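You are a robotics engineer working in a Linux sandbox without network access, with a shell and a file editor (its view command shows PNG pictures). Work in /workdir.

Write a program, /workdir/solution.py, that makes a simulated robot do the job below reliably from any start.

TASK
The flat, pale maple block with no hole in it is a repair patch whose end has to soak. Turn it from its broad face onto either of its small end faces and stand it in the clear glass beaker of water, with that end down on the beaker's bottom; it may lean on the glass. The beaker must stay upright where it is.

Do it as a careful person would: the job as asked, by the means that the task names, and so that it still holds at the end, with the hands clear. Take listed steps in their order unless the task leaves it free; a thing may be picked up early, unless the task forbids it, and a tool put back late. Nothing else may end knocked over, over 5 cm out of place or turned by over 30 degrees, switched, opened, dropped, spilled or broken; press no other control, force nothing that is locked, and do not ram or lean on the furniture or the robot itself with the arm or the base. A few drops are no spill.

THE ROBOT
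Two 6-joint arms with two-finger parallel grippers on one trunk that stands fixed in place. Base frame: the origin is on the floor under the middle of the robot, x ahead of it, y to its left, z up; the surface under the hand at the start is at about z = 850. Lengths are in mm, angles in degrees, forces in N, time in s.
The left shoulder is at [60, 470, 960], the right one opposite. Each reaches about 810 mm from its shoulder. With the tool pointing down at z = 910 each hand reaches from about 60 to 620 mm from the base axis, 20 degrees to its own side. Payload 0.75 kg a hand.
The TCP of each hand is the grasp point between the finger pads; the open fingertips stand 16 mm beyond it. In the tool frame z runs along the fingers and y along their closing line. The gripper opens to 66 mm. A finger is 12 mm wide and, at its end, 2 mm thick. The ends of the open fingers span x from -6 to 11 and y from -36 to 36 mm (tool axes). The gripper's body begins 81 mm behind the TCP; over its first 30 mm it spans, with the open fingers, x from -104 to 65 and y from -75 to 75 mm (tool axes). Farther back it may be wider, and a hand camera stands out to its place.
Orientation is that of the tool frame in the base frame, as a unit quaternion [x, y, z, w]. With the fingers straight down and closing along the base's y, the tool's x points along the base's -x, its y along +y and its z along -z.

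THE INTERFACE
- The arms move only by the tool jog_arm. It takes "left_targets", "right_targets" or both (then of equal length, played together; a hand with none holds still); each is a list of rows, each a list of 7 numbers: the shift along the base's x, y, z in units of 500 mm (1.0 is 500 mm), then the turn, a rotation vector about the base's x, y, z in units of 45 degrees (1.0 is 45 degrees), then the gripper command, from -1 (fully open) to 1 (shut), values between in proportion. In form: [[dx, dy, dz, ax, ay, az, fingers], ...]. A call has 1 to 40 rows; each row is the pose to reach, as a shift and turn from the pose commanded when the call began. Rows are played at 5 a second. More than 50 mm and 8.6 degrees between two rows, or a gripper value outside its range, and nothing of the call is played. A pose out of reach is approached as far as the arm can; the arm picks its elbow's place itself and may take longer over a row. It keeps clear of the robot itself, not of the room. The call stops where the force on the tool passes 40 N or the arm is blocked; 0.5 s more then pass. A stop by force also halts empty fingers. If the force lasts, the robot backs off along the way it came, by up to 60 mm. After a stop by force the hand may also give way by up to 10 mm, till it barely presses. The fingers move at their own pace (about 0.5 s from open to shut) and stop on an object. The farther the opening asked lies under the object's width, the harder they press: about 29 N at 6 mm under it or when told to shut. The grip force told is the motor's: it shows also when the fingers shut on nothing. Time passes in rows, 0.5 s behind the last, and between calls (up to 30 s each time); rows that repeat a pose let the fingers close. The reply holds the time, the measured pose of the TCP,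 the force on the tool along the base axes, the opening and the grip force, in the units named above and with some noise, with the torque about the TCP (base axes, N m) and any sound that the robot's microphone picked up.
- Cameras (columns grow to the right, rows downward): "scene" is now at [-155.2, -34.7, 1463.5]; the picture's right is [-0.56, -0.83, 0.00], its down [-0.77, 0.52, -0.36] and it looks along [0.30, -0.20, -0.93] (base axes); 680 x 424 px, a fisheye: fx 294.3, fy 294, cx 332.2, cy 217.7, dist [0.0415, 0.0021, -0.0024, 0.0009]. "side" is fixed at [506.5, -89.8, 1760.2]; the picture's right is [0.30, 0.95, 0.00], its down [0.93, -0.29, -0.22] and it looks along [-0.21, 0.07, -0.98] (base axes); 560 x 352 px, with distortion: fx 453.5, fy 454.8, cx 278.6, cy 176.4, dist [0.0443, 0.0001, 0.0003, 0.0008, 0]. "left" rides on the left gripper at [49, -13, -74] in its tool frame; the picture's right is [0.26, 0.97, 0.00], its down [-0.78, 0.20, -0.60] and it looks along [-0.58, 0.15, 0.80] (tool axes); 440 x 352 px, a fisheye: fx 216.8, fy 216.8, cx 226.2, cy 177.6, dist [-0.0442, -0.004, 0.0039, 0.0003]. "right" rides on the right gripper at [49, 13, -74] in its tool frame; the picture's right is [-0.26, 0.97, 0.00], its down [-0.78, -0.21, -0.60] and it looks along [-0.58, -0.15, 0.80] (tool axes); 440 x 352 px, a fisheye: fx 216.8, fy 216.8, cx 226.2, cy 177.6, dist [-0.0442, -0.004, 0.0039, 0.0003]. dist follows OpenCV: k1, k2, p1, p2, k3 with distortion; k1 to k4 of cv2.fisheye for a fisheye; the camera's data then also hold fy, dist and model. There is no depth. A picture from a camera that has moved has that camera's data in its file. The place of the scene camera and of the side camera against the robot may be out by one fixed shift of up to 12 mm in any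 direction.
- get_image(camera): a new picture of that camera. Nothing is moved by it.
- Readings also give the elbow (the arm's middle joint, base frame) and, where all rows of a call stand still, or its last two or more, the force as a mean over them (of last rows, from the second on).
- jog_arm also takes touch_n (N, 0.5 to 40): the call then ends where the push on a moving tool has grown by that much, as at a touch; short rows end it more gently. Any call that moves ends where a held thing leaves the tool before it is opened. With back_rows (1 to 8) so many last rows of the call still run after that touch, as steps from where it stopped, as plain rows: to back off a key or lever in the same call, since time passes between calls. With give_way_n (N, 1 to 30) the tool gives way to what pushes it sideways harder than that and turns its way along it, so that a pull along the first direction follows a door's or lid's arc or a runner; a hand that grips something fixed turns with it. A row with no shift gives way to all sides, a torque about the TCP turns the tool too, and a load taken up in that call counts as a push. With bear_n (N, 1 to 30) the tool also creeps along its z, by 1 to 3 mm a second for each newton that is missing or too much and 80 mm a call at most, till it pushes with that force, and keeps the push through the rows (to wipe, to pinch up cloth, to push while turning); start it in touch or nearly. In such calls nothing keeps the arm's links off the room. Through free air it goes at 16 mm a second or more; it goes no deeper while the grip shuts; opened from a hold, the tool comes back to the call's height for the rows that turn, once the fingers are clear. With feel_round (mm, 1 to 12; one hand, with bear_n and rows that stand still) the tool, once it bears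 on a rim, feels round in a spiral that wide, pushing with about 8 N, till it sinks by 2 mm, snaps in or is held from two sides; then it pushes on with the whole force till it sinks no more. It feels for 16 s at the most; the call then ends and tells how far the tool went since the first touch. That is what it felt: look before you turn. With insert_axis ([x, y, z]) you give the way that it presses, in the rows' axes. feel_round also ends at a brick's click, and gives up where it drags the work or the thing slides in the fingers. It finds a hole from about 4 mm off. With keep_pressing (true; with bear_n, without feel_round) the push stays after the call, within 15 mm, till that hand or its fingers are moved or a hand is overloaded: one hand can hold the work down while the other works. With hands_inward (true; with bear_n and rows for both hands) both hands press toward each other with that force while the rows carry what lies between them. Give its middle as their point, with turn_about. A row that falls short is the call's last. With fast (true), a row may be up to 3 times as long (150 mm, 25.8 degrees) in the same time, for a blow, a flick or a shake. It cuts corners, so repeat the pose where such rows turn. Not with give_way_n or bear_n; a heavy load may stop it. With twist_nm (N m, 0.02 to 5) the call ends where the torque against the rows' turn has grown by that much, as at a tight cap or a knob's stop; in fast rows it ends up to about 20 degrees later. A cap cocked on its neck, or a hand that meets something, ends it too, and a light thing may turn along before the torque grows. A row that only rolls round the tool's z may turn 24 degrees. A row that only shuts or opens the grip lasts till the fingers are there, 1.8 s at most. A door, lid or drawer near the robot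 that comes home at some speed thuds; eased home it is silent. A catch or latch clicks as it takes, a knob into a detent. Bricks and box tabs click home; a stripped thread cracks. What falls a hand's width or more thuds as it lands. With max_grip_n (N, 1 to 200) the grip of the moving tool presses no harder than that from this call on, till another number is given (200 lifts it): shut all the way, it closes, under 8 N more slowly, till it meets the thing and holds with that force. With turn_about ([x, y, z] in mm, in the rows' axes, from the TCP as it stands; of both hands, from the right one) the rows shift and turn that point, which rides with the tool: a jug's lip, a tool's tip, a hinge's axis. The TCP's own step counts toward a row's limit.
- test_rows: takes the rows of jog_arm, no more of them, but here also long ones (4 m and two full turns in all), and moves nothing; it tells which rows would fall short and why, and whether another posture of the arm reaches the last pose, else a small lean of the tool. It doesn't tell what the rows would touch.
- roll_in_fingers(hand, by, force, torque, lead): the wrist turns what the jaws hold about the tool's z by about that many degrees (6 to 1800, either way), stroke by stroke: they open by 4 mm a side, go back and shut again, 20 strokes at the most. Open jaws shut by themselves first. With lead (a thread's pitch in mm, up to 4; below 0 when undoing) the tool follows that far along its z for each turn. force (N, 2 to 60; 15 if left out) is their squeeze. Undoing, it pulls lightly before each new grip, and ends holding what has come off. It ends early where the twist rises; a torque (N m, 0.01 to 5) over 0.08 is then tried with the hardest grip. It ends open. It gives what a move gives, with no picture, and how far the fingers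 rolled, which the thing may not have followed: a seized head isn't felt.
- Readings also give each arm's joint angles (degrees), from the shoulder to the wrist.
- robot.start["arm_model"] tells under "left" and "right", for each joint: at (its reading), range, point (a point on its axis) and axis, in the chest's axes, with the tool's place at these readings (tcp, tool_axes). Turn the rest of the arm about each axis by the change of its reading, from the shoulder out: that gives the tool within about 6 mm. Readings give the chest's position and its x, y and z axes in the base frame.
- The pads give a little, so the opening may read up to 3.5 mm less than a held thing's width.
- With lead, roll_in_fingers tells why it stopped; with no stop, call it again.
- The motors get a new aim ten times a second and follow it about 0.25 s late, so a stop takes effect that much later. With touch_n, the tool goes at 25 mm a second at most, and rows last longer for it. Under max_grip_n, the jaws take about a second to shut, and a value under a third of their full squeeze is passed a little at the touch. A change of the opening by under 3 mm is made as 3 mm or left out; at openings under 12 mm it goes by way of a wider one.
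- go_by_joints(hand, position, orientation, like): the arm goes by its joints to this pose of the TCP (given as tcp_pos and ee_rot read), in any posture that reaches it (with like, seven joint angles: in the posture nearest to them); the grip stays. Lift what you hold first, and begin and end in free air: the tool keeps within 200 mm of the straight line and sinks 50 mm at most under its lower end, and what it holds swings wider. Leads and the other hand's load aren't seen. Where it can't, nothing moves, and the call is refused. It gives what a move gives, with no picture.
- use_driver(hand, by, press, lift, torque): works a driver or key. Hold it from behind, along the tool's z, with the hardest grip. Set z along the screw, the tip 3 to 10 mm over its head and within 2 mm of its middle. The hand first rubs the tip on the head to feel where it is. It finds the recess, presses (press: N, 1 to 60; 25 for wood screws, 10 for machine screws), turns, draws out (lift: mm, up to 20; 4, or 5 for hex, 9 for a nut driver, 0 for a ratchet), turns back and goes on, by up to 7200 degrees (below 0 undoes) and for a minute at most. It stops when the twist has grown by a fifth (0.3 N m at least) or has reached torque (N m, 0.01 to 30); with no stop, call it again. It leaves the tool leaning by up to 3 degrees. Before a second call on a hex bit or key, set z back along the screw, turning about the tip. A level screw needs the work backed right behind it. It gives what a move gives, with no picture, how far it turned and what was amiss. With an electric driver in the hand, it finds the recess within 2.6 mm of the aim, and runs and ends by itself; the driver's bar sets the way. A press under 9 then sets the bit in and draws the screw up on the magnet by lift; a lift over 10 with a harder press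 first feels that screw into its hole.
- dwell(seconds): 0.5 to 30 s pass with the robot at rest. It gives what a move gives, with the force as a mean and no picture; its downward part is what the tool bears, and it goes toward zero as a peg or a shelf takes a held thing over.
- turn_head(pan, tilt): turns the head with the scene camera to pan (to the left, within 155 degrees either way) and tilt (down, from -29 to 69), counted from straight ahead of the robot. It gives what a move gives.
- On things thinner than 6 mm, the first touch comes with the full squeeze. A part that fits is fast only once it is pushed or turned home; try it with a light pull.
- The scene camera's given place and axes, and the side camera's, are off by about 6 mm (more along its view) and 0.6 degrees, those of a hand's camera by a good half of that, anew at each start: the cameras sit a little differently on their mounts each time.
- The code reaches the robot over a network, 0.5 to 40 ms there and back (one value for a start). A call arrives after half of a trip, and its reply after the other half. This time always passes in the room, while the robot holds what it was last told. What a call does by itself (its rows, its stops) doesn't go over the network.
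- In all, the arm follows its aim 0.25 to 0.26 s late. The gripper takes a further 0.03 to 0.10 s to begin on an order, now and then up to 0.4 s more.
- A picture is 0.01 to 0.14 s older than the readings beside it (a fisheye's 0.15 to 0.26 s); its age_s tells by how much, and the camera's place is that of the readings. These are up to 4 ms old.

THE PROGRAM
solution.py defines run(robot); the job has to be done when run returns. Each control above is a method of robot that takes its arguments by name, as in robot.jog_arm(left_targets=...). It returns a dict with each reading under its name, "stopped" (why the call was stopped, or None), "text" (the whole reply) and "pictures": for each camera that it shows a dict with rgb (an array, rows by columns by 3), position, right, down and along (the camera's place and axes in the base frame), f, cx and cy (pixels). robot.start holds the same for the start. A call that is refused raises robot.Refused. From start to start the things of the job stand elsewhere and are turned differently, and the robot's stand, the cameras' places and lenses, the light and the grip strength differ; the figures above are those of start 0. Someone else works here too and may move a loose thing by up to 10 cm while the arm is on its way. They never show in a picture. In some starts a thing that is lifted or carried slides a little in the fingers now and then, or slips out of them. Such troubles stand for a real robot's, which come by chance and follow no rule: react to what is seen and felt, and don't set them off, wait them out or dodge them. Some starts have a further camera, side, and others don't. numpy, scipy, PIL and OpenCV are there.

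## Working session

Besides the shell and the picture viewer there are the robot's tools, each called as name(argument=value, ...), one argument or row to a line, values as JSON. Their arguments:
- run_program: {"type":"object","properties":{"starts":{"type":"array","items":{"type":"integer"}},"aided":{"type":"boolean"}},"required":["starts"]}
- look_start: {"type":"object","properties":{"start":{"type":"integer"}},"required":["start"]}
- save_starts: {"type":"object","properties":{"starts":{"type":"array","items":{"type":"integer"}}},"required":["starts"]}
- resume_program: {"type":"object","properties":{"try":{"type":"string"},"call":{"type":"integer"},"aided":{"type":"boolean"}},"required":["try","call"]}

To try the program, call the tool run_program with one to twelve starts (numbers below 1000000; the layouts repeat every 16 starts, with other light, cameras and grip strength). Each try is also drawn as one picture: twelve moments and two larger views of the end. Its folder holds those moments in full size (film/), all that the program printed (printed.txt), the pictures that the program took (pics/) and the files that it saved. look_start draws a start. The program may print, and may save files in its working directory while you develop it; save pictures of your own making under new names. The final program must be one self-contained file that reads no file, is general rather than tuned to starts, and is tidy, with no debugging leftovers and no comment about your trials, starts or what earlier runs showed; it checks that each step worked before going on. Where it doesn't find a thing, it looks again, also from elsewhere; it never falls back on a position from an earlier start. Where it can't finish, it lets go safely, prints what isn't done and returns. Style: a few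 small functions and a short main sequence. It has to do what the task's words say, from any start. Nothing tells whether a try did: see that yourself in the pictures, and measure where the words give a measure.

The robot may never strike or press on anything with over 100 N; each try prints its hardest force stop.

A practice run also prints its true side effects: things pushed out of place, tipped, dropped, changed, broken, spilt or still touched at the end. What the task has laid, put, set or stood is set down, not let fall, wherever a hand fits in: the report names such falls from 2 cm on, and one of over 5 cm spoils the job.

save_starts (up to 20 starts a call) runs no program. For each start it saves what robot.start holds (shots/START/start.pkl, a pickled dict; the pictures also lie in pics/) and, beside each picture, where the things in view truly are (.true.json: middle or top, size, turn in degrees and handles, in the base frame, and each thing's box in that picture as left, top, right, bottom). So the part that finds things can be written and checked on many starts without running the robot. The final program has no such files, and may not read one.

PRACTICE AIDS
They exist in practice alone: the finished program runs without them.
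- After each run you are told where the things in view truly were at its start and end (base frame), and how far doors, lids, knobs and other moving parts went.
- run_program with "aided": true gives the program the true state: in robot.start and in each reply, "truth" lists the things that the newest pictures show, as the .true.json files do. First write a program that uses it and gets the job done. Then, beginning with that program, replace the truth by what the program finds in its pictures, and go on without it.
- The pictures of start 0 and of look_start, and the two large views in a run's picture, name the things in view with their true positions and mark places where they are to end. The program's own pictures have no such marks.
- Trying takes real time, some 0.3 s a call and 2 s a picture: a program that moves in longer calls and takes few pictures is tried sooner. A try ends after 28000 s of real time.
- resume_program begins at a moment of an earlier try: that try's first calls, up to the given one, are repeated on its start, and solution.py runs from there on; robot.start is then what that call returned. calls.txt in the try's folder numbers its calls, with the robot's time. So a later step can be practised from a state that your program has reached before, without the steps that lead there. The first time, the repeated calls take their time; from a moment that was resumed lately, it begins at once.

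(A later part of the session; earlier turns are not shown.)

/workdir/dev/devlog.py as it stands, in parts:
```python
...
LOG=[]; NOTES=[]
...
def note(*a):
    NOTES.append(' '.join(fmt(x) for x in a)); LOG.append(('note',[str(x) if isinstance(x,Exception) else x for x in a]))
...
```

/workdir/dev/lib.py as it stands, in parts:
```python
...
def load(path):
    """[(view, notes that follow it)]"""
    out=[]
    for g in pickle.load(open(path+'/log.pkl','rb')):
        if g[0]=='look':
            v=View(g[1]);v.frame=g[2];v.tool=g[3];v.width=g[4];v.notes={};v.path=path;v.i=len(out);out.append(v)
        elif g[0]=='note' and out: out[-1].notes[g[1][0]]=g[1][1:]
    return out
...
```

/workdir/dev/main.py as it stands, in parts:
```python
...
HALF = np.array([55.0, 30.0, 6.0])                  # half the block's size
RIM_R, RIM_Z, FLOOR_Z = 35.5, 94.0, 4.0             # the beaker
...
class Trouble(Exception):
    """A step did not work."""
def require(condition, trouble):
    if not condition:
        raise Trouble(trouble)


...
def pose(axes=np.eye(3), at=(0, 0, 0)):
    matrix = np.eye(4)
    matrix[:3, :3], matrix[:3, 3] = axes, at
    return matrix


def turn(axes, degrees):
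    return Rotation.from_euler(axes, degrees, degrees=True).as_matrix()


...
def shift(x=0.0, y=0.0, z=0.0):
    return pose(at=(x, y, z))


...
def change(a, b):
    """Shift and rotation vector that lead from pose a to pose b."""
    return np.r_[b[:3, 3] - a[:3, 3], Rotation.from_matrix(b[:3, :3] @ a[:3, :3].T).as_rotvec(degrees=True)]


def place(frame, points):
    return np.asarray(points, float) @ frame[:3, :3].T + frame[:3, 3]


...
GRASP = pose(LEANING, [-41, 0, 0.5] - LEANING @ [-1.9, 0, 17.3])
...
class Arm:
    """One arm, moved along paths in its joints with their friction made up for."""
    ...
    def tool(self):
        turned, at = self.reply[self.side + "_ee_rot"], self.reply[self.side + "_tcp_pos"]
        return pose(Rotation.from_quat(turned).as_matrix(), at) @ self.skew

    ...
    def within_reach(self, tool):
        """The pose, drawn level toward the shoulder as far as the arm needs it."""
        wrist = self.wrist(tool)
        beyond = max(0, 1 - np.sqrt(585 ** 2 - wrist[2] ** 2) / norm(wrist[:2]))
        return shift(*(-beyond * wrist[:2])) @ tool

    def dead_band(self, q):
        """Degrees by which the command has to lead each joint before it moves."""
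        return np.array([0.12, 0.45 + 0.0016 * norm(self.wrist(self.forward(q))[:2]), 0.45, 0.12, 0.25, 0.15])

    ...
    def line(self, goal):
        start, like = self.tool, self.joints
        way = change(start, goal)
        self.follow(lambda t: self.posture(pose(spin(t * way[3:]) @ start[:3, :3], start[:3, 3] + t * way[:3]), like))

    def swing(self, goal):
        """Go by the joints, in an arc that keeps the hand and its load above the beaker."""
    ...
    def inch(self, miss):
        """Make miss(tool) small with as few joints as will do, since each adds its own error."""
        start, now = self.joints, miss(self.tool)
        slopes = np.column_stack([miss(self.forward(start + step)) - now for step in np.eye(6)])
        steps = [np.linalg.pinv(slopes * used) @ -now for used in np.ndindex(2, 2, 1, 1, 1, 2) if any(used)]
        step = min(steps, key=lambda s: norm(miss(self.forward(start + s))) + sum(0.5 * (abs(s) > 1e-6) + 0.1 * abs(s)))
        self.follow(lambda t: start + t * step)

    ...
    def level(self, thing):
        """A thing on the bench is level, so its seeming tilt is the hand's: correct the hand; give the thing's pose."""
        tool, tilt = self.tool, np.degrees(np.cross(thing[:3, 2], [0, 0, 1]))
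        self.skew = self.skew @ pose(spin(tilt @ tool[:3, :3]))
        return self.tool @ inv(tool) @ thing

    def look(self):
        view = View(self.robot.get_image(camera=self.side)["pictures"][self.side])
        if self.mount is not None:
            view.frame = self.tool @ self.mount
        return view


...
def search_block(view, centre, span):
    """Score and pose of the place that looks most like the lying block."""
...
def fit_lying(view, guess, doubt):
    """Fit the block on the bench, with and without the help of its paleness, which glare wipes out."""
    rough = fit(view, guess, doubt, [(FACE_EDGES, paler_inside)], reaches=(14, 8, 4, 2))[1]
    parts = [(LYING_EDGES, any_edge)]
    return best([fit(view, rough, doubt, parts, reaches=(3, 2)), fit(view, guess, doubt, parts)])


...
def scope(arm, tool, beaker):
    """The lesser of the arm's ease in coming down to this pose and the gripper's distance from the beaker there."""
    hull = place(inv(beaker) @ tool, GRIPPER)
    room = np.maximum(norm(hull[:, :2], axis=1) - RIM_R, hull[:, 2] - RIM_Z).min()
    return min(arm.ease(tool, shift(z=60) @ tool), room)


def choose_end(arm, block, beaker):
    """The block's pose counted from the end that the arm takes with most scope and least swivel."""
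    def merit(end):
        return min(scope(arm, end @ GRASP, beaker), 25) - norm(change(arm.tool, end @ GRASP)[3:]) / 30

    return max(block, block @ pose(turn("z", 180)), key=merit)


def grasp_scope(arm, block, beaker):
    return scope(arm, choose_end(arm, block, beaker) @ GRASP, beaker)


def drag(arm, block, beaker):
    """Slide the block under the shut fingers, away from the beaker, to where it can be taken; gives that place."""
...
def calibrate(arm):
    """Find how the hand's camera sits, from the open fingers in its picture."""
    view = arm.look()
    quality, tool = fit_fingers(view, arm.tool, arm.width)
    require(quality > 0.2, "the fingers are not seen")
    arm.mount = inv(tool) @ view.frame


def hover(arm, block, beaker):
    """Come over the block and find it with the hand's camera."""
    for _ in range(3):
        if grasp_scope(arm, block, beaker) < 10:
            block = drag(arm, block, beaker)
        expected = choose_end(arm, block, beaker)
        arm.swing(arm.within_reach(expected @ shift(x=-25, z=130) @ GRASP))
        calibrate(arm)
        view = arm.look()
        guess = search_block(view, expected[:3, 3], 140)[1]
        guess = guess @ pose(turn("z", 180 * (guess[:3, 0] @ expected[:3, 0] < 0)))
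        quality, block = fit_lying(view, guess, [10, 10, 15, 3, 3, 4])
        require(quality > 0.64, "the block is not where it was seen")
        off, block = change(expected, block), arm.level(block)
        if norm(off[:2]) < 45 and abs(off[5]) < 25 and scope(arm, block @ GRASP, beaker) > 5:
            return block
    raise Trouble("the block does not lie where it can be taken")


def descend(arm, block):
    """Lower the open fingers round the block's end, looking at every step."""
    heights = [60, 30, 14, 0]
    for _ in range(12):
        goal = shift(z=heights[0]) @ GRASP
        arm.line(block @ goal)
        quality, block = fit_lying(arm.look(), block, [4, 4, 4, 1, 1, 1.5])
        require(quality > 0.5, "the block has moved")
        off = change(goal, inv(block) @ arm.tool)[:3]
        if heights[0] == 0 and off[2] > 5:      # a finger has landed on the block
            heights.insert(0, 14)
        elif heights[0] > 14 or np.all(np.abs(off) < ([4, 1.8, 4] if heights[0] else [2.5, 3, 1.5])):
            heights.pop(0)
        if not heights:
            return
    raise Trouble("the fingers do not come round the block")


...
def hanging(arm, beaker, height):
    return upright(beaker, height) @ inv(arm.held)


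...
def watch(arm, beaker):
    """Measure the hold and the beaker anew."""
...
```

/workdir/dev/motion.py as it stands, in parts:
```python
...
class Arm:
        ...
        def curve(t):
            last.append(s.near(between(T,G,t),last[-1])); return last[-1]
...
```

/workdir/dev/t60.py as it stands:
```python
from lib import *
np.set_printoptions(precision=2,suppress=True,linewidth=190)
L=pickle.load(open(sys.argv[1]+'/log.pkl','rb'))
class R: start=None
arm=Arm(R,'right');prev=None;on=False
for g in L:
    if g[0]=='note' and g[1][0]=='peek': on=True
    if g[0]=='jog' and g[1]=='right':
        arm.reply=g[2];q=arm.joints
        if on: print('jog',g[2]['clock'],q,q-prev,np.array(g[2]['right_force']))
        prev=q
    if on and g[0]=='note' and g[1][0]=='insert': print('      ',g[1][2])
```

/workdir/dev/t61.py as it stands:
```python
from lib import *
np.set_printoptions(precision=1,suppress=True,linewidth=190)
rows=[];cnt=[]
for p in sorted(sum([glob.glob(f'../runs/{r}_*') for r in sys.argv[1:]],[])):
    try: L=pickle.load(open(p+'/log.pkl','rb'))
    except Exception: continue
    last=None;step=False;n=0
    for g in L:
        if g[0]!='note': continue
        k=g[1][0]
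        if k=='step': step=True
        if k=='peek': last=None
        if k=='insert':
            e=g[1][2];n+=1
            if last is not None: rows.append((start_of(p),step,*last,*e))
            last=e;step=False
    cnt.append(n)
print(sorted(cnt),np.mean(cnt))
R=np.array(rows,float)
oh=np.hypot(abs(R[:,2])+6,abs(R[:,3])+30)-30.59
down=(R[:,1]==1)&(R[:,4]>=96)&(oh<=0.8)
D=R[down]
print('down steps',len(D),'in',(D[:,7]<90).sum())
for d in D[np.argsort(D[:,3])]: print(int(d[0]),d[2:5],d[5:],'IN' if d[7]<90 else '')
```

run_program(
  starts=[195,196,197,198,199,200,201,202,203,204,205,214],
)

```text
start 195: the program ran to its end; ended at 89 s after 46 calls; force stops 0; side effects: none; picture: runs/031_start195/film.png
truly, at the start (base frame, mm): maple repair patch middle [414.0, -118.0, 856.0], turned -42.0 degrees; lab beaker middle [446.0, 165.0, 897.0], turned -77.0 degrees
truly, at the end (base frame, mm): maple repair patch middle [447.0, 161.0, 909.0], turned 71.0 degrees; lab beaker middle [447.0, 164.0, 897.0], turned -79.0 degrees
The block stands in the beaker.

start 196: the program ran to its end; ended at 113 s after 64 calls; force stops 0; side effects: none; picture: runs/031_start196/film.png
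truly, at the start (base frame, mm): maple repair patch middle [433.0, -62.0, 856.0], turned -157.0 degrees; lab beaker middle [308.0, 73.0, 897.0], turned 177.0 degrees
truly, at the end (base frame, mm): maple repair patch middle [305.0, 72.0, 909.0], turned -66.0 degrees; lab beaker middle [306.0, 72.0, 897.0], turned 180.0 degrees
Trouble: stopped in row 8 (right hand): the held thing left the tool; the commanded pose is now the measured one.
The block stands in the beaker.

start 197: the program ran to its end; ended at 115 s after 62 calls; force stops 0; side effects: none; picture: runs/031_start197/film.png
truly, at the start (base frame, mm): maple repair patch middle [384.0, -139.0, 856.0], turned 120.0 degrees; lab beaker middle [450.0, 106.0, 897.0], turned -141.0 degrees
truly, at the end (base frame, mm): maple repair patch middle [448.0, 107.0, 909.0], turned 49.0 degrees; lab beaker middle [450.0, 107.0, 897.0], turned -139.0 degrees
Trouble: the block has moved.
The block stands in the beaker.

start 198: the program ran to its end; ended at 101 s after 60 calls; force stops 0; side effects: none; picture: runs/031_start198/film.png
truly, at the start (base frame, mm): maple repair patch middle [530.0, -62.0, 856.0], turned 30.0 degrees; lab beaker middle [349.0, -8.0, 897.0], turned 21.0 degrees
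truly, at the end (base frame, mm): maple repair patch middle [352.0, -6.0, 909.0], turned -73.0 degrees; lab beaker middle [350.0, -7.0, 897.0], turned 22.0 degrees
The block stands in the beaker.

start 199: the program ran to its end; ended at 85 s after 44 calls; force stops 0; side effects: none; picture: runs/031_start199/film.png
truly, at the start (base frame, mm): maple repair patch middle [511.0, -171.0, 856.0], turned -135.0 degrees; lab beaker middle [328.0, 22.0, 897.0], turned 136.0 degrees
truly, at the end (base frame, mm): maple repair patch middle [325.0, 21.0, 909.0], turned 87.0 degrees; lab beaker middle [327.0, 20.0, 897.0], turned 137.0 degrees
The block stands in the beaker.

start 200: the program ran to its end; ended at 106 s after 56 calls; force stops 0; side effects: none; picture: runs/031_start200/film.png
truly, at the start (base frame, mm): maple repair patch middle [386.0, -119.0, 856.0], turned 28.0 degrees; lab beaker middle [423.0, 125.0, 897.0], turned -125.0 degrees
truly, at the end (base frame, mm): maple repair patch middle [422.0, 124.0, 909.0], turned 81.0 degrees; lab beaker middle [423.0, 128.0, 897.0], turned -120.0 degrees
Trouble: the block has moved.
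The block stands in the beaker.

start 201: the program ran to its end; ended at 91 s after 44 calls; force stops 0; side effects: none; picture: runs/031_start201/film.png
truly, at the start (base frame, mm): maple repair patch middle [438.0, -141.0, 856.0], turned -103.0 degrees; lab beaker middle [431.0, 44.0, 897.0], turned 137.0 degrees
truly, at the end (base frame, mm): maple repair patch middle [431.0, 45.0, 909.0], turned -170.0 degrees; lab beaker middle [432.0, 44.0, 897.0], turned 138.0 degrees
The block stands in the beaker.

start 202: the program ran to its end; ended at 90 s after 44 calls; force stops 0; side effects: none; picture: runs/031_start202/film.png
truly, at the start (base frame, mm): maple repair patch middle [380.0, -109.0, 856.0], turned -100.0 degrees; lab beaker middle [420.0, 15.0, 897.0], turned -143.0 degrees
truly, at the end (base frame, mm): maple repair patch middle [419.0, 12.0, 909.0], turned 27.0 degrees; lab beaker middle [420.0, 14.0, 897.0], turned -142.0 degrees
The block stands in the beaker.

start 203: the program ran to its end; ended at 134 s after 78 calls; force stops 0; side effects: none; picture: runs/031_start203/film.png
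truly, at the start (base frame, mm): maple repair patch middle [291.0, -203.0, 856.0], turned -55.0 degrees; lab beaker middle [391.0, 49.0, 897.0], turned 92.0 degrees
truly, at the end (base frame, mm): maple repair patch middle [389.0, 51.0, 909.0], turned 102.0 degrees; lab beaker middle [389.0, 49.0, 897.0], turned 92.0 degrees
Trouble: stopped in row 10 (right hand): the held thing left the tool; the commanded pose is now the measured one.
The block stands in the beaker.

start 204: the program ran to its end; ended at 391 s after 201 calls; force stops 0; side effects: maple patch on the floor; maple patch was dropped, not set down; picture: runs/031_start204/film.png
truly, at the start (base frame, mm): maple repair patch middle [353.0, -69.0, 856.0], turned 174.0 degrees; lab beaker middle [493.0, 127.0, 897.0], turned 28.0 degrees
truly, at the end (base frame, mm): maple repair patch middle [228.0, 259.0, 6.0], turned 65.0 degrees; lab beaker middle [493.0, 127.0, 897.0], turned 28.0 degrees
Trouble: stopped in row 12 (right hand): the held thing left the tool; the commanded pose is now the measured one.
Trouble: the block is out of reach.
Trouble: the block is not where it was seen.
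Trouble: the block is not where it was seen.
Trouble: the block is not where it was seen.
Trouble: the block is not where it was seen.
Trouble: the block is not where it was seen.
Trouble: the block is not where it was seen.
Trouble: the block is not where it was seen.
Trouble: the block is not where it was seen.
Not done: the block is not seen standing in the beaker.

start 205: the program ran to its end; ended at 106 s after 58 calls; force stops 0; side effects: none; picture: runs/031_start205/film.png
truly, at the start (base frame, mm): maple repair patch middle [354.0, -193.0, 856.0], turned 21.0 degrees; lab beaker middle [365.0, 7.0, 897.0], turned 166.0 degrees
truly, at the end (base frame, mm): maple repair patch middle [364.0, 7.0, 909.0], turned -80.0 degrees; lab beaker middle [366.0, 7.0, 897.0], turned 167.0 degrees
Trouble: the block has moved.
The block stands in the beaker.

start 214: the program ran to its end; ended at 86 s after 46 calls; force stops 0; side effects: none; picture: runs/031_start214/film.png
truly, at the start (base frame, mm): maple repair patch middle [530.0, -62.0, 856.0], turned 30.0 degrees; lab beaker middle [349.0, -8.0, 897.0], turned 21.0 degrees
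truly, at the end (base frame, mm): maple repair patch middle [352.0, -7.0, 909.0], turned 112.0 degrees; lab beaker middle [350.0, -8.0, 897.0], turned 23.0 degrees
The block stands in the beaker.
```

View /workdir/runs/031_start204/film.png

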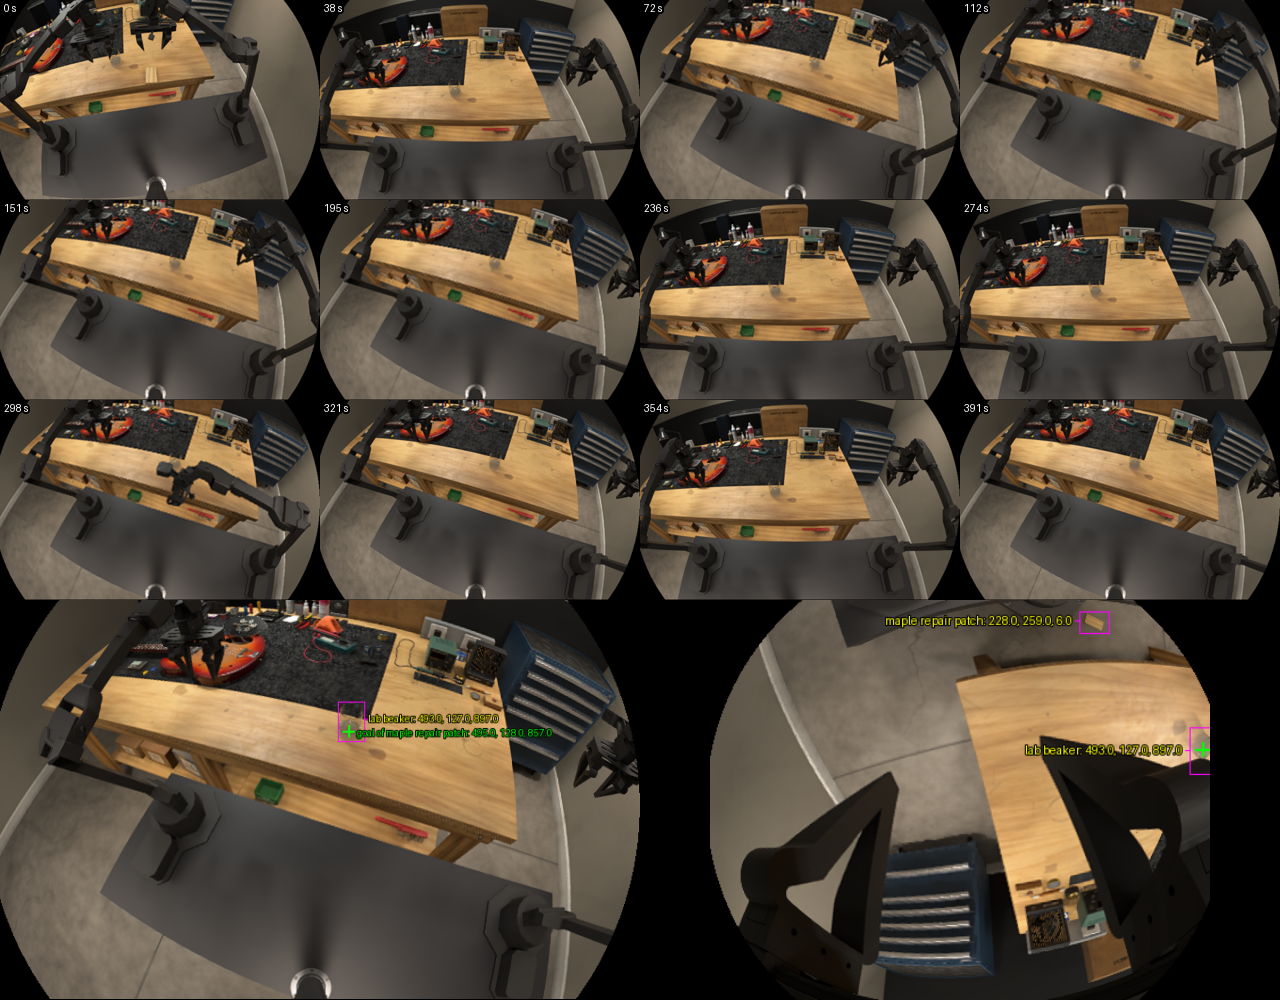

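```bash
cd /workdir/dev; grep -v "look" ../runs/031_start204/notes.txt | head -32 | cut -c1-150; python3 - <<'E'
import pickle
for g in pickle.load(open('../runs/031_start204/log.pkl','rb'))[:50]:
    if g[0]=='jog' and g[1]=='right': r=g[2];print(r['clock'],r['right_tcp_pos'],r['right_ee_rot'],r['right_width'],r['right_grasp_force'],r['stopped'])
E
echo; grep -E "insert|trouble|peek|lower|gap" ../runs/030_start184/notes.txt | cut -c1-48 | paste - - 
```

```text
search_beaker 0.61 [492. 136.]
search_block 1.03 [349.7 -60.7]
fingers 0.49 [-1.4 -1.1  2.2 -0.1  0.   0.1]
search_block 1.00 [350.5 -79.1]
hover 0 0.88 [354.  -83.6 853.6  -2.7   1.4  -7.8]
pick 60 0.88 [-1.2 -2.1 -2.4 -0.6  0.5 -0.1]
pick 30 0.81 [ 0.7 -0.5  0.4 -0.5  0.3  0. ]
pick 14 0.77 [-1.   0.  -0.4 -0.2 -0.1  0.1]
pick 0 0.83 [-0.7  0.3  1.3 -0.1 -0.   0.1]
STOP clock: 25.8
left_tcp_pos: [280.4, 431.5, 1153.7]
left_ee_rot: [-0.001, 1.0, -0.007, -0.001]
left_force: [0.2, -1.1, 1.6]
left_ft_torque: [0.06, 0.24, 0.04]
left_width: 66.1
left_grasp_force: 0.1
left_joint angles: [9.1, -22.8, 0.0, 94.6, 0.9, 108.2, 9.4]
left_elbow: [-0.9, 479.7, 1259.8]
right_tcp_pos: [310.5, -67.4, 1022.8]
right_ee_rot: [0.062, 0.981, -0.024, 0.181]
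right_force: [-2.6, -5.9, -2.0]
right_ft_torque: [0.22, -0.16, 0.07]
right_width: 0.0
right_grasp_force: 23.2
right_joint angles: [66.6, 19.0, 0.0, 73.9, -20.7, 82.9, 75.6]
right_elbow: [121.0, -329.0, 1224.0]
right joints allow a turn about the tool's z of: [100.0, -250.0]
chest position: [-0.2, 0.1, 959.8]
chest axes: [[1.0, 0.0, 0.0], [0.0, 1.0, 0.0], [0.0, 0.0, 1.0]]
head pan, tilt: [0.0, 49.9]
heard: thud
stopped in row 12 (right hand): the held thing left the tool; the commanded pose is now the measured one
11.7 [275.4, -50.1, 999.0] [0.083, 0.978, -0.02, 0.191] 66.1 0.2 None
14.7 [307.6, -73.6, 927.9] [0.06, 0.982, -0.037, 0.174] 66.1 0.0 None
16.9 [309.5, -72.4, 900.3] [0.058, 0.981, -0.033, 0.181] 66.1 0.1 None
18.9 [309.0, -72.2, 884.1] [0.061, 0.981, -0.029, 0.183] 66.1 0.1 None
20.9 [309.2, -71.8, 871.2] [0.06, 0.981, -0.027, 0.184] 66.1 0.1 None
22.7 [309.3, -71.8, 871.3] [0.059, 0.981, -0.027, 0.182] 59.1 28.3 None
25.8 [310.5, -67.4, 1022.8] [0.062, 0.981, -0.024, 0.181] 0.0 23.2 stopped in row 12 (right hand): the held thing left the tool; the commanded pose is now the measured one
28.2 [310.8, -67.9, 1022.9] [0.062, 0.981, -0.025, 0.182] 65.5 0.0 None
30.3 [310.7, -67.8, 1050.7] [0.062, 0.981, -0.024, 0.183] 65.5 0.2 None
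37.2 [281.5, -430.2, 1154.9] [0.002, 1.0, 0.007, -0.002] 65.5 0.0 None
41.5 [280.2, -429.3, 1150.4] [0.002, 1.0, 0.0, 0.0] 65.5 0.0 None
45.0 [280.0, -430.4, 1150.0] [-0.003, 1.0, 0.001, 0.0] 65.5 0.2 None
48.7 [279.9, -430.6, 1150.0] [0.001, 1.0, -0.002, 0.0] 65.5 0.1 None
54.8 [281.7, -96.2, 1140.4] [0.002, 1.0, -0.009, -0.003] 65.5 0.1 None
62.4 [207.4, 78.8, 993.3] [0.696, -0.695, -0.14, -0.116] 65.5 0.0 None
64.3 [207.6, 79.0, 993.8] [-0.695, 0.695, 0.14, 0.116] 65.5 0.1 None
66.6 [208.7, 80.2, 1052.9] [0.696, -0.694, -0.14, -0.119] 65.5 0.1 None
72.0 [356.9, -190.3, 1139.8] [-0.387, 0.917, 0.059, 0.076] 65.5 0.0 None
76.7 [278.5, -431.5, 1156.2] [-0.002, 1.0, -0.003, 0.007] 65.5 0.0 None

trouble the block has moved 17.90 [ 346.6 -145.4	peek 0 0.73 [429.5 128.2 844.2  -4.    0.2  84. 
insert 0.78 [  4.5   1.1 123.7] [-0.1  0.4] [0. 	insert 0.83 [ -1.3  -0.4 108.6] [ 0.4 -0.2] [0.1
insert 0.85 [-2.1  0.7 94.9] [-1.2  1.8] [0.  0.	insert 0.86 [-2.9  2.1 96.8] [-1.3  0.4] [0.1 0.
insert 0.82 [ -2.8  -1.8 109.6] [-0.5 -1.6] [0.1	insert 0.81 [ -2.8   2.1 107.7] [-0.7 -1.1] [0.2
insert 0.81 [ -1.8  -1.4 109.3] [-0.3 -2.9] [0.2	insert 0.81 [ -3.   -1.3 107.9] [-0.8 -2.9] [0.2
insert 0.84 [ -1.2   2.5 107.5] [-0.8 -2.7] [0.3	insert 0.83 [ -1.3  -0.5 109.5] [-0.5 -4.6] [0.3
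insert 0.77 [-1.6 -1.1 92.7] [-1.7 -5.1] [0.4 0.	insert 0.85 [-2.7 -1.1 95.6] [-1.9 -4.6] [0.4 0.
insert 0.81 [ -4.1  -0.6 109.5] [-1.1 -5.2] [0.5	insert 0.82 [  2.1  -0.  120.9] [0.1 0.4] [0.5 0
insert 0.83 [-3.5 -1.2 99.8] [-0.2 -0.1] [0.4 0.	insert 0.84 [ -1.2   0.9 100.7] [ 0.1 -0. ] [0.4
insert 0.84 [  0.6   1.6 105.7] [ 0.4 -0.8] [0.4	insert 0.85 [ -1.4  -1.6 105.5] [ 0.3 -0.6] [0.4
insert 0.85 [ -1.2  -1.7 105.4] [ 0.4 -0.8] [0.4	insert 0.84 [ -1.5  -1.5 105.5] [ 0.3 -0.6] [0.5
insert 0.85 [ -1.5  -1.2 105.5] [ 0.3 -0.8] [0.4	insert 0.84 [ -0.7  -0.4 105.5] [ 0.3 -1.1] [0.4
insert 0.84 [-0.8  1.2 95.1] [-0.1  1.4] [0.4 0.	insert 0.84 [-1.6  0.5 97.8] [-0.2 -1.2] [0.4 0.
insert 0.83 [ -2.1  -0.6 108.9] [ 0.6 -1.6] [0.4	insert 0.86 [-3.4  0.2 96.4] [-0.7 -0.4] [0.3 0.
insert 0.82 [  3.7   0.7 115.4] [-0.2 -0.6] [0.4	insert 0.82 [-2.6  0.2 96.5] [-0.4  0.4] [0.4 0.
insert 0.84 [ -1.   -1.4 101.8] [ 0.2 -0.1] [0.4	insert 0.86 [-2.3  0.2 95.7] [-0.5  0.2] [0.4 0.
insert 0.86 [-0.8  1.  99.7] [-0.3  0.2] [0.4 0.	insert 0.87 [-1.2 -0.1 94.9] [-0.2 -0.4] [0.4 0.
insert 0.81 [  2.   -0.8 116. ] [ 1.  -1.8] [0.5	insert 0.85 [ 0.7 -1.7 94.7] [-0.4 -1.6] [0.5 0.
insert 0.87 [-0.7  0.8 95.2] [-0.3 -0.3] [0.6 0.	insert 0.83 [  2.   -3.7 111. ] [ 0.9 -1.6] [0.5
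insert 0.83 [  1.5   1.3 111.2] [0.6 0.4] [0.5 0	insert 0.86 [  2.3   0.1 112.4] [0.8 0.6] [0.5 0
insert 0.84 [  1.7   0.2 111.4] [0.7 0.6] [0.6 0	insert 0.83 [  3.1   0.1 121.3] [ 0.3 -0.4] [0.6
insert 0.82 [ -3.8   0.8 101.6] [-0.3  0.5] [0.6	insert 0.86 [  0.4   0.3 103. ] [-0.  -5.6] [0.6
insert 0.86 [ -0.8  -1.  102.9] [-0.3 -5.3] [0.6	insert 0.87 [ 0.2 -1.5 93.5] [-0.5 -5.8] [0.6 0.
insert 0.86 [-0.1  0.9 97. ] [-0.1 -4.4] [0.6 0.	insert 0.83 [ -0.1  -2.7 109.6] [ 0.8 -6.1] [0.6
insert 0.84 [ -0.4   1.  109.1] [ 0.4 -4.4] [0.6	insert 0.84 [  0.4  -0.4 110.2] [ 0.6 -5.3] [0.6
insert 0.84 [-1.3 -0.4 82.8] [-0.9 -4.1] [0.5 0.	lower 0.87 [-2.2  0.2 54.5] [-0.3 -0.1] [0.5 0.7
lower 0.85 [-0.6  0.4 24.7] [ 0.4 -0.3] [0.5 0.7	lower 0.70 [ 1.1  0.2 10.7] [ 0.2 -0. ] [0.5 0.7
gap -2.72	gap -1.18
```

```bash
cd /workdir/dev; grep -E "^search_block|^hover|^trouble" ../runs/031_start204/notes.txt | sed -n 4,22p | cut -c1-100; python3 t60.py ../runs/030_start184 | sed -n 43,70p | paste - - | cut -c1-12,58-200; python3 t61.py 028 030 031 | head -2; grep -h "^search_block" ../runs/0{25,27,28,30,31}_*/notes.txt | awk '{print $2}' | sort -n | uniq -c | awk '{printf "%s:%s ",$2,$1}'
```

```text
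trouble stopped in row 12 (right hand): the held thing left the tool; the commanded pose is now the 
search_block 0.57 [214.  36.]
search_block 0.57 [210. 128.]
search_block 0.57 [210. 158.]
search_block 0.44 [ 296.3 -309.4]
search_block 0.48 [268.  293.5]
hover 0 0.66 [266.  303.7 846.   19.   -5.8  93.4]
trouble the block is out of reach 62.40 [207.4  78.8 993.3]
search_block 0.57 [216.  78.]
search_block 0.58 [188. 142.]
search_block 0.60 [188. 172.]
search_block 0.43 [ 296.3 -309.4]
search_block 0.50 [205.2 230.7]
hover 0 0.53 [207.4 246.7 843.   -0.2  -2.7  90.2]
trouble the block is not where it was seen 101.80 [185.5  94.2 992.6]
search_block 0.56 [214.  36.]
search_block 0.58 [188. 142.]
search_block 0.60 [188. 172.]
search_block 0.43 [ 296.3 -309.4]
jog 119.1 [5.04  0.05  0.02  0.01 -0.13] [ 4.6  4.2 -1.1]	       [ -0.72  -0.38 105.52]
jog 121.7 [5.68  0.51  1.43 -0.18  0.42] [-0.1 -0.7  4.1]	       [-0.82  1.23 95.07]
jog 124.2 [5.18 -0.21 -0.6   0.52 -2.29] [ 0.   1.  -0.7]	       [-1.6   0.52 97.77]
jog 126.6 [5.95  0.02 -0.14 -0.17  0.34] [ 3.6  7.  -0.4]	       [ -2.06  -0.58 108.91]
jog 129.3 [4.91  0.26  0.47  0.29 -0.  ] [-12.2 -14.4   0. ]	       [-3.37  0.22 96.42]
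jog 131.9 [ .67  0.04 -3.11 -4.28 -0.62  5.61] [9.7 9.3 2.9]	       [  3.68   0.71 115.39]
jog 134.3 [5.09  3.47  4.56 -0.67 -4.74] [-14.8 -14.3  -2. ]	       [-2.59  0.19 96.51]
jog 136.8 [4.11 -0.86  0.27  0.59 -0.55] [6.9 6.5 0.7]	       [ -0.96  -1.41 101.75]
jog 139.2 [5.01  0.62 -0.69 -0.62  0.88] [-1.7 -2.3  2.8]	       [-2.34  0.2  95.69]
jog 141.8 [5.   -0.73 -0.62  0.46  0.81] [-10.9 -12.   -4.9]	       [-0.78  1.01 99.66]
jog 144.2 [5.24  0.65  1.52 -0.14 -2.66] [-3.9 -6.1  2.7]	       [-1.23 -0.13 94.85]
jog 146.8 [5.97 -1.4  -1.24  0.49  1.09] [1.2 0.9 0. ]	       [  1.97  -0.78 115.96]
jog 149.4 [5.33  0.8   1.04 -0.67 -1.32] [11.4 12.5  7.5]	       [ 0.7  -1.75 94.74]
jog 151.8 [5.24  0.63  0.51  0.37  0.38] [10.7 14.   1.1]	       [-0.67  0.76 95.23]
[0, 3, 3, 4, 4, 4, 4, 4, 4, 4, 4, 4, 4, 4, 4, 5, 5, 5, 6, 6, 7, 7, 8, 8, 9, 10, 10, 13, 13, 16, 17, 17, 18, 19, 20, 49] 8.944444444444445
down steps 56 in 21
0.41:1 0.43:7 0.44:1 0.48:1 0.49:5 0.50:2 0.51:2 0.55:1 0.56:3 0.57:7 0.58:4 0.59:5 0.60:6 0.61:1 0.62:1 0.72:1 0.73:1 0.76:1 0.77:1 0.78:1 0.79:1 0.80:2 0.82:2 0.83:3 0.84:2 0.85:7 0.86:10 0.87:2 0.88:3 0.89:6 0.90:6 0.91:3 0.92:2 0.93:3 0.94:6 0.95:5 0.96:12 0.97:7 0.98:3 0.99:8 1.00:4 1.01:11 1.02:12 1.03:12 1.04:5 1.05:7 1.06:2 1.07:2 
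```

```bash
cd /workdir/dev; sed -i "s/print('jog',g\[2\]\['clock'\],q,q-prev,np.array(g\[2\]\['right_force'\]))/print(g[2]['clock'],' '.join(f'{x:5.2f}' for x in q-prev),np.array(g[2]['right_force']))/" t60.py; python3 t60.py ../runs/030_start184 | head -98 | paste - - | tr -s ' '; grep -E "^search_block 0.[56]" ../runs/0{25,27,28,30,31}_*/notes.txt | cut -d: -f1 | sort | uniq -c
```

```text
67.0 0.77 2.11 -10.95 -38.37 4.45 32.88 [14.1 15.3 2.4]	 [ 4.45 1.1 123.67]
69.5 -0.04 -0.92 4.65 4.85 -2.60 -6.22 [12.5 12.9 0.9]	 [ -1.31 -0.43 108.59]
72.1 -0.02 1.13 0.04 0.76 0.03 0.76 [-1.8 -3.6 1.9]	 [-2.09 0.73 94.87]
74.5 0.09 -0.20 0.04 -0.11 0.40 -1.75 [11.4 12.3 1.1]	 [-2.88 2.14 96.77]
77.0 -0.03 -1.03 -0.16 -0.46 -0.19 -0.74 [5.4 6.1 0.7]	 [ -2.85 -1.84 109.6 ]
79.5 0.19 -0.16 0.45 -0.06 0.12 0.30 [3.1 5. 0.3]	 [ -2.81 2.09 107.73]
81.9 -0.09 0.14 -0.18 0.62 0.06 -2.33 [ 0.5 -0.5 2.7]	 [ -1.85 -1.4 109.33]
84.3 0.06 -0.06 0.15 -0.57 -0.10 0.56 [ 2.9 2.3 -2. ]	 [ -2.97 -1.25 107.91]
86.7 0.39 -0.01 -0.14 -0.39 -0.09 0.56 [-3.3 -1.6 -3.9]	 [ -1.16 2.51 107.46]
89.2 -0.12 -0.03 0.09 0.55 0.24 -2.43 [ 3. 2.7 -1.3]	 [ -1.29 -0.49 109.48]
91.8 0.04 1.30 0.09 0.44 -0.49 -1.28 [-5.8 -6. 1.8]	 [-1.63 -1.1 92.69]
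94.3 -0.03 -0.16 -0.22 -0.75 0.58 1.32 [ 2.9 3.9 -1.7]	 [-2.73 -1.06 95.61]
96.9 -0.01 -1.53 0.63 0.03 -0.16 -0.21 [-0.9 -0.5 -3.5]	 [ -4.11 -0.63 109.47]
99.6 -0.59 1.05 -3.24 -0.72 0.78 7.50 [ 2.1 1.4 -0.7]	 [ 2.1 -0.01 120.89]
102.0 0.04 -0.10 3.84 4.05 -2.08 -5.62 [ 2.2 2.5 -2.6]	 [-3.5 -1.18 99.8 ]
104.4 0.20 -0.06 0.14 0.71 -0.18 -0.68 [ 0.9 1. -2.8]	 [ -1.21 0.9 100.65]
106.9 0.04 0.02 -0.87 -0.53 0.74 -0.13 [ 1.3 1.7 -0.9]	 [ 0.61 1.56 105.67]
109.4 -0.28 -0.05 0.09 -0.15 -0.03 0.29 [6.4 6.9 1. ]	 [ -1.4 -1.59 105.49]
111.8 -0.00 0.00 0.02 0.17 0.00 -0.33 [ 9.8 10.1 2.1]	 [ -1.25 -1.68 105.4 ]
114.2 0.01 -0.01 0.03 -0.12 -0.03 0.27 [ 4.2 4. -1.7]	 [ -1.45 -1.51 105.46]
116.7 0.08 -0.05 0.05 -0.17 -0.12 0.12 [-6.2 -5.7 -4.1]	 [ -1.5 -1.21 105.46]
119.1 0.08 -0.04 0.05 0.02 0.01 -0.13 [ 4.6 4.2 -1.1]	 [ -0.72 -0.38 105.52]
121.7 -0.01 0.68 0.51 1.43 -0.18 0.42 [-0.1 -0.7 4.1]	 [-0.82 1.23 95.07]
124.2 0.01 -0.18 -0.21 -0.60 0.52 -2.29 [ 0. 1. -0.7]	 [-1.6 0.52 97.77]
126.6 -0.10 -0.95 0.02 -0.14 -0.17 0.34 [ 3.6 7. -0.4]	 [ -2.06 -0.58 108.91]
129.3 -0.08 0.91 0.26 0.47 0.29 -0.00 [-12.2 -14.4 0. ]	 [-3.37 0.22 96.42]
131.9 0.67 0.04 -3.11 -4.28 -0.62 5.61 [9.7 9.3 2.9]	 [ 3.68 0.71 115.39]
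134.3 -0.49 -0.09 3.47 4.56 -0.67 -4.74 [-14.8 -14.3 -2. ]	 [-2.59 0.19 96.51]
136.8 -0.15 0.11 -0.86 0.27 0.59 -0.55 [6.9 6.5 0.7]	 [ -0.96 -1.41 101.75]
139.2 0.25 0.01 0.62 -0.69 -0.62 0.88 [-1.7 -2.3 2.8]	 [-2.34 0.2 95.69]
141.8 0.06 -0.00 -0.73 -0.62 0.46 0.81 [-10.9 -12. -4.9]	 [-0.78 1.01 99.66]
144.2 -0.10 0.24 0.65 1.52 -0.14 -2.66 [-3.9 -6.1 2.7]	 [-1.23 -0.13 94.85]
146.8 0.10 -0.97 -1.40 -1.24 0.49 1.09 [1.2 0.9 0. ]	 [ 1.97 -0.78 115.96]
149.4 -0.06 1.33 0.80 1.04 -0.67 -1.32 [11.4 12.5 7.5]	 [ 0.7 -1.75 94.74]
151.8 -0.03 -0.24 0.63 0.51 0.37 0.38 [10.7 14. 1.1]	 [-0.67 0.76 95.23]
154.3 0.01 -0.61 -1.52 -1.03 -0.22 0.77 [ 0. -1.3 -1.3]	 [ 2. -3.66 110.98]
156.7 -0.03 0.01 -0.09 -0.64 0.57 2.73 [-3.2 -2.7 -3.3]	 [ 1.54 1.28 111.23]
159.2 -0.04 -0.04 0.04 0.29 -0.32 -0.07 [11.3 12.4 2.3]	 [ 2.31 0.1 112.44]
161.6 -0.00 -0.01 0.20 0.05 -0.03 -0.03 [11.4 13. 1.1]	 [ 1.67 0.23 111.38]
164.0 0.13 -0.03 -2.18 -3.66 1.20 3.01 [ 0.2 0.7 -2.4]	 [ 3.07 0.05 121.28]
166.3 -0.25 -0.11 3.47 3.61 -0.97 -4.09 [-5.4 -4.9 -4.2]	 [ -3.84 0.83 101.57]
169.0 0.73 0.07 -0.30 -0.02 0.48 -6.22 [-2.6 -2.4 -2.8]	 [ 0.37 0.28 102.96]
171.4 -0.12 -0.03 -0.03 -0.59 0.01 0.55 [-3.2 -5. -3.8]	 [ -0.84 -0.95 102.91]
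174.1 0.04 0.81 0.09 0.72 -0.19 -1.15 [0.1 1.7 1. ]	 [ 0.24 -1.52 93.47]
176.6 -0.14 -0.36 0.09 0.38 0.34 0.88 [ 5.7 7.3 -0.3]	 [-0.09 0.93 96.96]
179.0 0.07 -1.03 -0.07 -0.36 -0.48 -0.57 [10.8 11.3 0.9]	 [ -0.1 -2.74 109.63]
181.4 -0.00 0.11 -0.19 -0.62 0.42 2.06 [-0.3 1.5 -2.9]	 [ -0.38 1.03 109.06]
183.8 0.11 -0.15 0.22 0.31 -0.44 -0.84 [10.9 12.2 -4. ]	 [ 0.37 -0.4 110.18]
186.4 -0.13 1.89 0.76 1.14 0.06 -1.52 [5.9 8.1 0.2]	 [-1.33 -0.45 82.77]
      1 ../runs/030_start183/notes.txt
     31 ../runs/031_start204/notes.txt
```

```bash
cd /workdir/dev; cp main.py main_v8.py; python3 - <<'E'
s=open('main.py').read()
def rep(old,new):
    global s
    assert s.count(old)==1,old
    s=s.replace(old,new)
a=s.index('def hover');b=s.index('def descend')
s=s[:a]+'''def hover(arm, block, beaker):
    """Come over the block and find it with the hand's camera; drag it clear if it cannot be taken where it lies."""
    for _ in range(4):
        expected = choose_end(arm, block, beaker)
        arm.swing(arm.within_reach(expected @ shift(x=-25, z=130) @ GRASP))
        calibrate(arm)
        view = arm.look()
        score, guess = search_block(view, expected[:3, 3], 140)
        guess = guess @ pose(turn("z", 180 * (guess[:3, 0] @ expected[:3, 0] < 0)))
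        quality, block = fit_lying(view, guess, [10, 10, 15, 3, 3, 4])
        require(score > 0.55 and quality > 0.64 and block[2, 2] > 0.97, "the block is not where it was seen")
        off, block = change(expected, block), arm.level(block)
        if norm(off[:2]) < 45 and abs(off[5]) < 25 and scope(arm, block @ GRASP, beaker) > 10:
            return block
        if grasp_scope(arm, block, beaker) <= 10:
            block = drag(arm, block, beaker)
    raise Trouble("the block does not lie where it can be taken")


'''+s[b:]
open('main.py','w').write(s)
E
grep -B1 -A1 -E "^search_block 0.[56]" ../runs/030_start183/notes.txt
cat > hook2.py <<'E'

# ---- temporary: compare entry policies
VAR=dict(name='B');RES=[]
VARS=[dict(name='A',rule='old',appr=9,thr=2,sq=0,up=16,oh=0.8,lag=False),
      dict(name='B',rule='zero',appr=9,thr=4.5,sq=0.3,up=12,oh=0.8,lag=False),
      dict(name='C',rule='zero',appr=9,thr=4.5,sq=0.3,up=10,oh=1.3,lag=True)]
VAR=VARS[1]
_follow=Arm.follow
def follow(self,curve):
    start=self.joints;n=len(LOG)
    _follow(self,curve)
    end=curve(1.0);self.aim=end
    if VAR['rule']=='zero': self.strain=np.zeros(6)
    else:
        ways=np.sign(end-start)*(np.abs(end-start)>0.06);band=self.dead_band(start)
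        self.strain=np.where((self.joints-start)*ways>0.1,0,np.clip(end-self.joints,-band,band))
Arm.follow=follow
def lower_end(block,beaker): return place(inv(beaker)@block,[HALF[0],0,0])+[0,VAR['sq'],0]
def trim(arm,beaker):
    ahead,aside,height=lower_end(arm.block,beaker)
    overhang=np.hypot(abs(ahead)+HALF[2],abs(aside)+HALF[1])-norm(HALF[1:])
    goal=RIM_Z+VAR['up'] if height<RIM_Z+VAR['thr'] else height if overhang>VAR['oh'] else RIM_Z-13
    if VAR['lag'] and getattr(arm,'down',False): arm.strain=arm.aim-arm.joints
    arm.down=goal==RIM_Z-13
    note('step',goal)
    arm.inch(lambda tool:(lower_end(tool@arm.held,beaker)-[0,0,goal])*[0.35,1,0.2])
def enter1(arm,beaker):
    for step in range(25):
        if step%12==0 or abs(lower_end(arm.block,beaker)[0])>4.5:
            arm.down=False
            arm.line(hanging(arm,beaker,RIM_Z+25));beaker=watch(arm,beaker)
            arm.line(hanging(arm,beaker,RIM_Z+VAR['appr']))
        else: trim(arm,beaker)
        beaker=watch(arm,beaker)
        if lower_end(arm.block,beaker)[2]<RIM_Z-4: break
    return beaker,step+1
_enter=enter
def enter(arm,beaker):
    global VAR
    while len(RES)<12:
        VAR=VARS[len(RES)%3];note('variant',VAR['name'])
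        beaker,n=enter1(arm,beaker);RES.append((VAR['name'],n));note('result',*RES[-1])
        arm.line(hanging(arm,beaker,RIM_Z+45)@shift(0,6*(-1)**len(RES),0))
    print(' '.join(f'{a}{b}' for a,b in RES))
    VAR=VARS[1]
    return _enter(arm,beaker)
E
cat main.py devlog.py hook2.py > ../solution.py
```

```text
  [look 4 t=34.7 w=66.0]
search_block 0.62 [ 445.6 -231. ]
hover 0 0.82 [ 444.4 -231.3  847.8   -2.2    1.7   50. ]
```

run_program(
  starts=[184,165,173,178,193,179,191,188,198,160],
)

```text
start 184: the program ran to its end; ended at 378 s after 272 calls; force stops 0; side effects: none; picture: runs/032_start184/film.png
truly, at the start (base frame, mm): maple repair patch middle [386.0, -119.0, 856.0], turned 28.0 degrees; lab beaker middle [423.0, 125.0, 897.0], turned -125.0 degrees
truly, at the end (base frame, mm): maple repair patch middle [418.0, 127.0, 909.0], turned -112.0 degrees; lab beaker middle [419.0, 126.0, 897.0], turned -116.0 degrees
Trouble: stopped in row 9 (right hand): the held thing left the tool; the commanded pose is now the measured one.
A6 B2 C9 A5 B2 C2 A7 B7 C3 A8 B21 C4
The block stands in the beaker.

start 165: the program ran to its end; ended at 164 s after 103 calls; force stops 0; side effects: none; picture: runs/032_start165/film.png
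truly, at the start (base frame, mm): maple repair patch middle [384.0, -139.0, 856.0], turned 120.0 degrees; lab beaker middle [450.0, 106.0, 897.0], turned -141.0 degrees
truly, at the end (base frame, mm): maple repair patch middle [449.0, 104.0, 909.0], turned 37.0 degrees; lab beaker middle [450.0, 106.0, 897.0], turned -141.0 degrees
Trouble: stopped in row 9 (right hand): the held thing left the tool; the commanded pose is now the measured one.
The block stands in the beaker.

start 173: the program ran to its end; ended at 285 s after 204 calls; force stops 0; side effects: none; picture: runs/032_start173/film.png
truly, at the start (base frame, mm): maple repair patch middle [354.0, -193.0, 856.0], turned 21.0 degrees; lab beaker middle [365.0, 7.0, 897.0], turned 166.0 degrees
truly, at the end (base frame, mm): maple repair patch middle [366.0, 8.0, 909.0], turned 107.0 degrees; lab beaker middle [367.0, 8.0, 897.0], turned 174.0 degrees
A25 B2 C8 A2 B4 C2 A2 B2 C2 A2 B2 C3
The block stands in the beaker.

start 178: the program ran to its end; ended at 306 s after 202 calls; force stops 0; side effects: none; picture: runs/032_start178/film.png
truly, at the start (base frame, mm): maple repair patch middle [323.0, -94.0, 856.0], turned 178.0 degrees; lab beaker middle [425.0, 91.0, 897.0], turned 70.0 degrees
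truly, at the end (base frame, mm): maple repair patch middle [425.0, 96.0, 909.0], turned -86.0 degrees; lab beaker middle [425.0, 96.0, 897.0], turned 74.0 degrees
Trouble: the block has moved.
A5 B4 C3 A2 B5 C2 A6 B4 C5 A3 B3 C2
The block stands in the beaker.

start 193: the program ran to its end; ended at 247 s after 154 calls; force stops 0; side effects: none; picture: runs/032_start193/film.png
truly, at the start (base frame, mm): maple repair patch middle [395.0, -110.0, 856.0], turned 84.0 degrees; lab beaker middle [376.0, 80.0, 897.0], turned 74.0 degrees
truly, at the end (base frame, mm): maple repair patch middle [379.0, 83.0, 909.0], turned 33.0 degrees; lab beaker middle [377.0, 81.0, 897.0], turned 68.0 degrees
A3 B3 C4 A4 B2 C2 A2 B3 C3 A5 B3 C2
The block stands in the beaker.

start 179: the program ran to its end; ended at 477 s after 362 calls; force stops 0; side effects: none; picture: runs/032_start179/film.png
truly, at the start (base frame, mm): maple repair patch middle [414.0, -118.0, 856.0], turned -42.0 degrees; lab beaker middle [446.0, 165.0, 897.0], turned -77.0 degrees
truly, at the end (base frame, mm): maple repair patch middle [451.0, 152.0, 909.0], turned -92.0 degrees; lab beaker middle [451.0, 152.0, 897.0], turned -92.0 degrees
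A12 B25 C2 A9 B25 C7 A5 B4 C14 A19 B3 C2
The block stands in the beaker.

start 191: the program ran to its end; ended at 353 s after 232 calls; force stops 0; side effects: none; picture: runs/032_start191/film.png
truly, at the start (base frame, mm): maple repair patch middle [266.0, -105.0, 856.0], turned -105.0 degrees; lab beaker middle [372.0, 132.0, 897.0], turned -122.0 degrees
truly, at the end (base frame, mm): maple repair patch middle [379.0, 121.0, 909.0], turned 45.0 degrees; lab beaker middle [378.0, 121.0, 897.0], turned -136.0 degrees
Trouble: stopped in row 7 (right hand): the held thing left the tool; the commanded pose is now the measured one.
A16 B7 C5 A7 B3 C4 A2 B5 C3 A3 B3 C7
The block stands in the beaker.

start 188: the program ran to its end; ended at 385 s after 275 calls; force stops 0; side effects: none; picture: runs/032_start188/film.png
truly, at the start (base frame, mm): maple repair patch middle [353.0, -69.0, 856.0], turned 174.0 degrees; lab beaker middle [493.0, 127.0, 897.0], turned 28.0 degrees
truly, at the end (base frame, mm): maple repair patch middle [488.0, 119.0, 909.0], turned -160.0 degrees; lab beaker middle [486.0, 117.0, 897.0], turned 22.0 degrees
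A25 B7 C5 A4 B3 C16 A4 B2 C2 A9 B5 C4
The block stands in the beaker.

start 198: the program ran to its end; ended at 241 s after 156 calls; force stops 0; side effects: none; picture: runs/032_start198/film.png
truly, at the start (base frame, mm): maple repair patch middle [530.0, -62.0, 856.0], turned 30.0 degrees; lab beaker middle [349.0, -8.0, 897.0], turned 21.0 degrees
truly, at the end (base frame, mm): maple repair patch middle [349.0, -8.0, 909.0], turned 102.0 degrees; lab beaker middle [347.0, -8.0, 897.0], turned 22.0 degrees
Trouble: the block has moved.
A3 B3 C2 A2 B2 C2 A3 B3 C3 A3 B2 C2
The block stands in the beaker.

start 160: the program ran to its end; ended at 238 s after 158 calls; force stops 0; side effects: none; picture: runs/032_start160/film.png
truly, at the start (base frame, mm): maple repair patch middle [368.0, -114.0, 856.0], turned -30.0 degrees; lab beaker middle [530.0, -28.0, 897.0], turned 76.0 degrees
truly, at the end (base frame, mm): maple repair patch middle [521.0, -22.0, 909.0], turned 94.0 degrees; lab beaker middle [521.0, -27.0, 897.0], turned 92.0 degrees
A3 B2 C3 A3 B3 C7 A3 B2 C3 A4 B3 C2
The block stands in the beaker.
```

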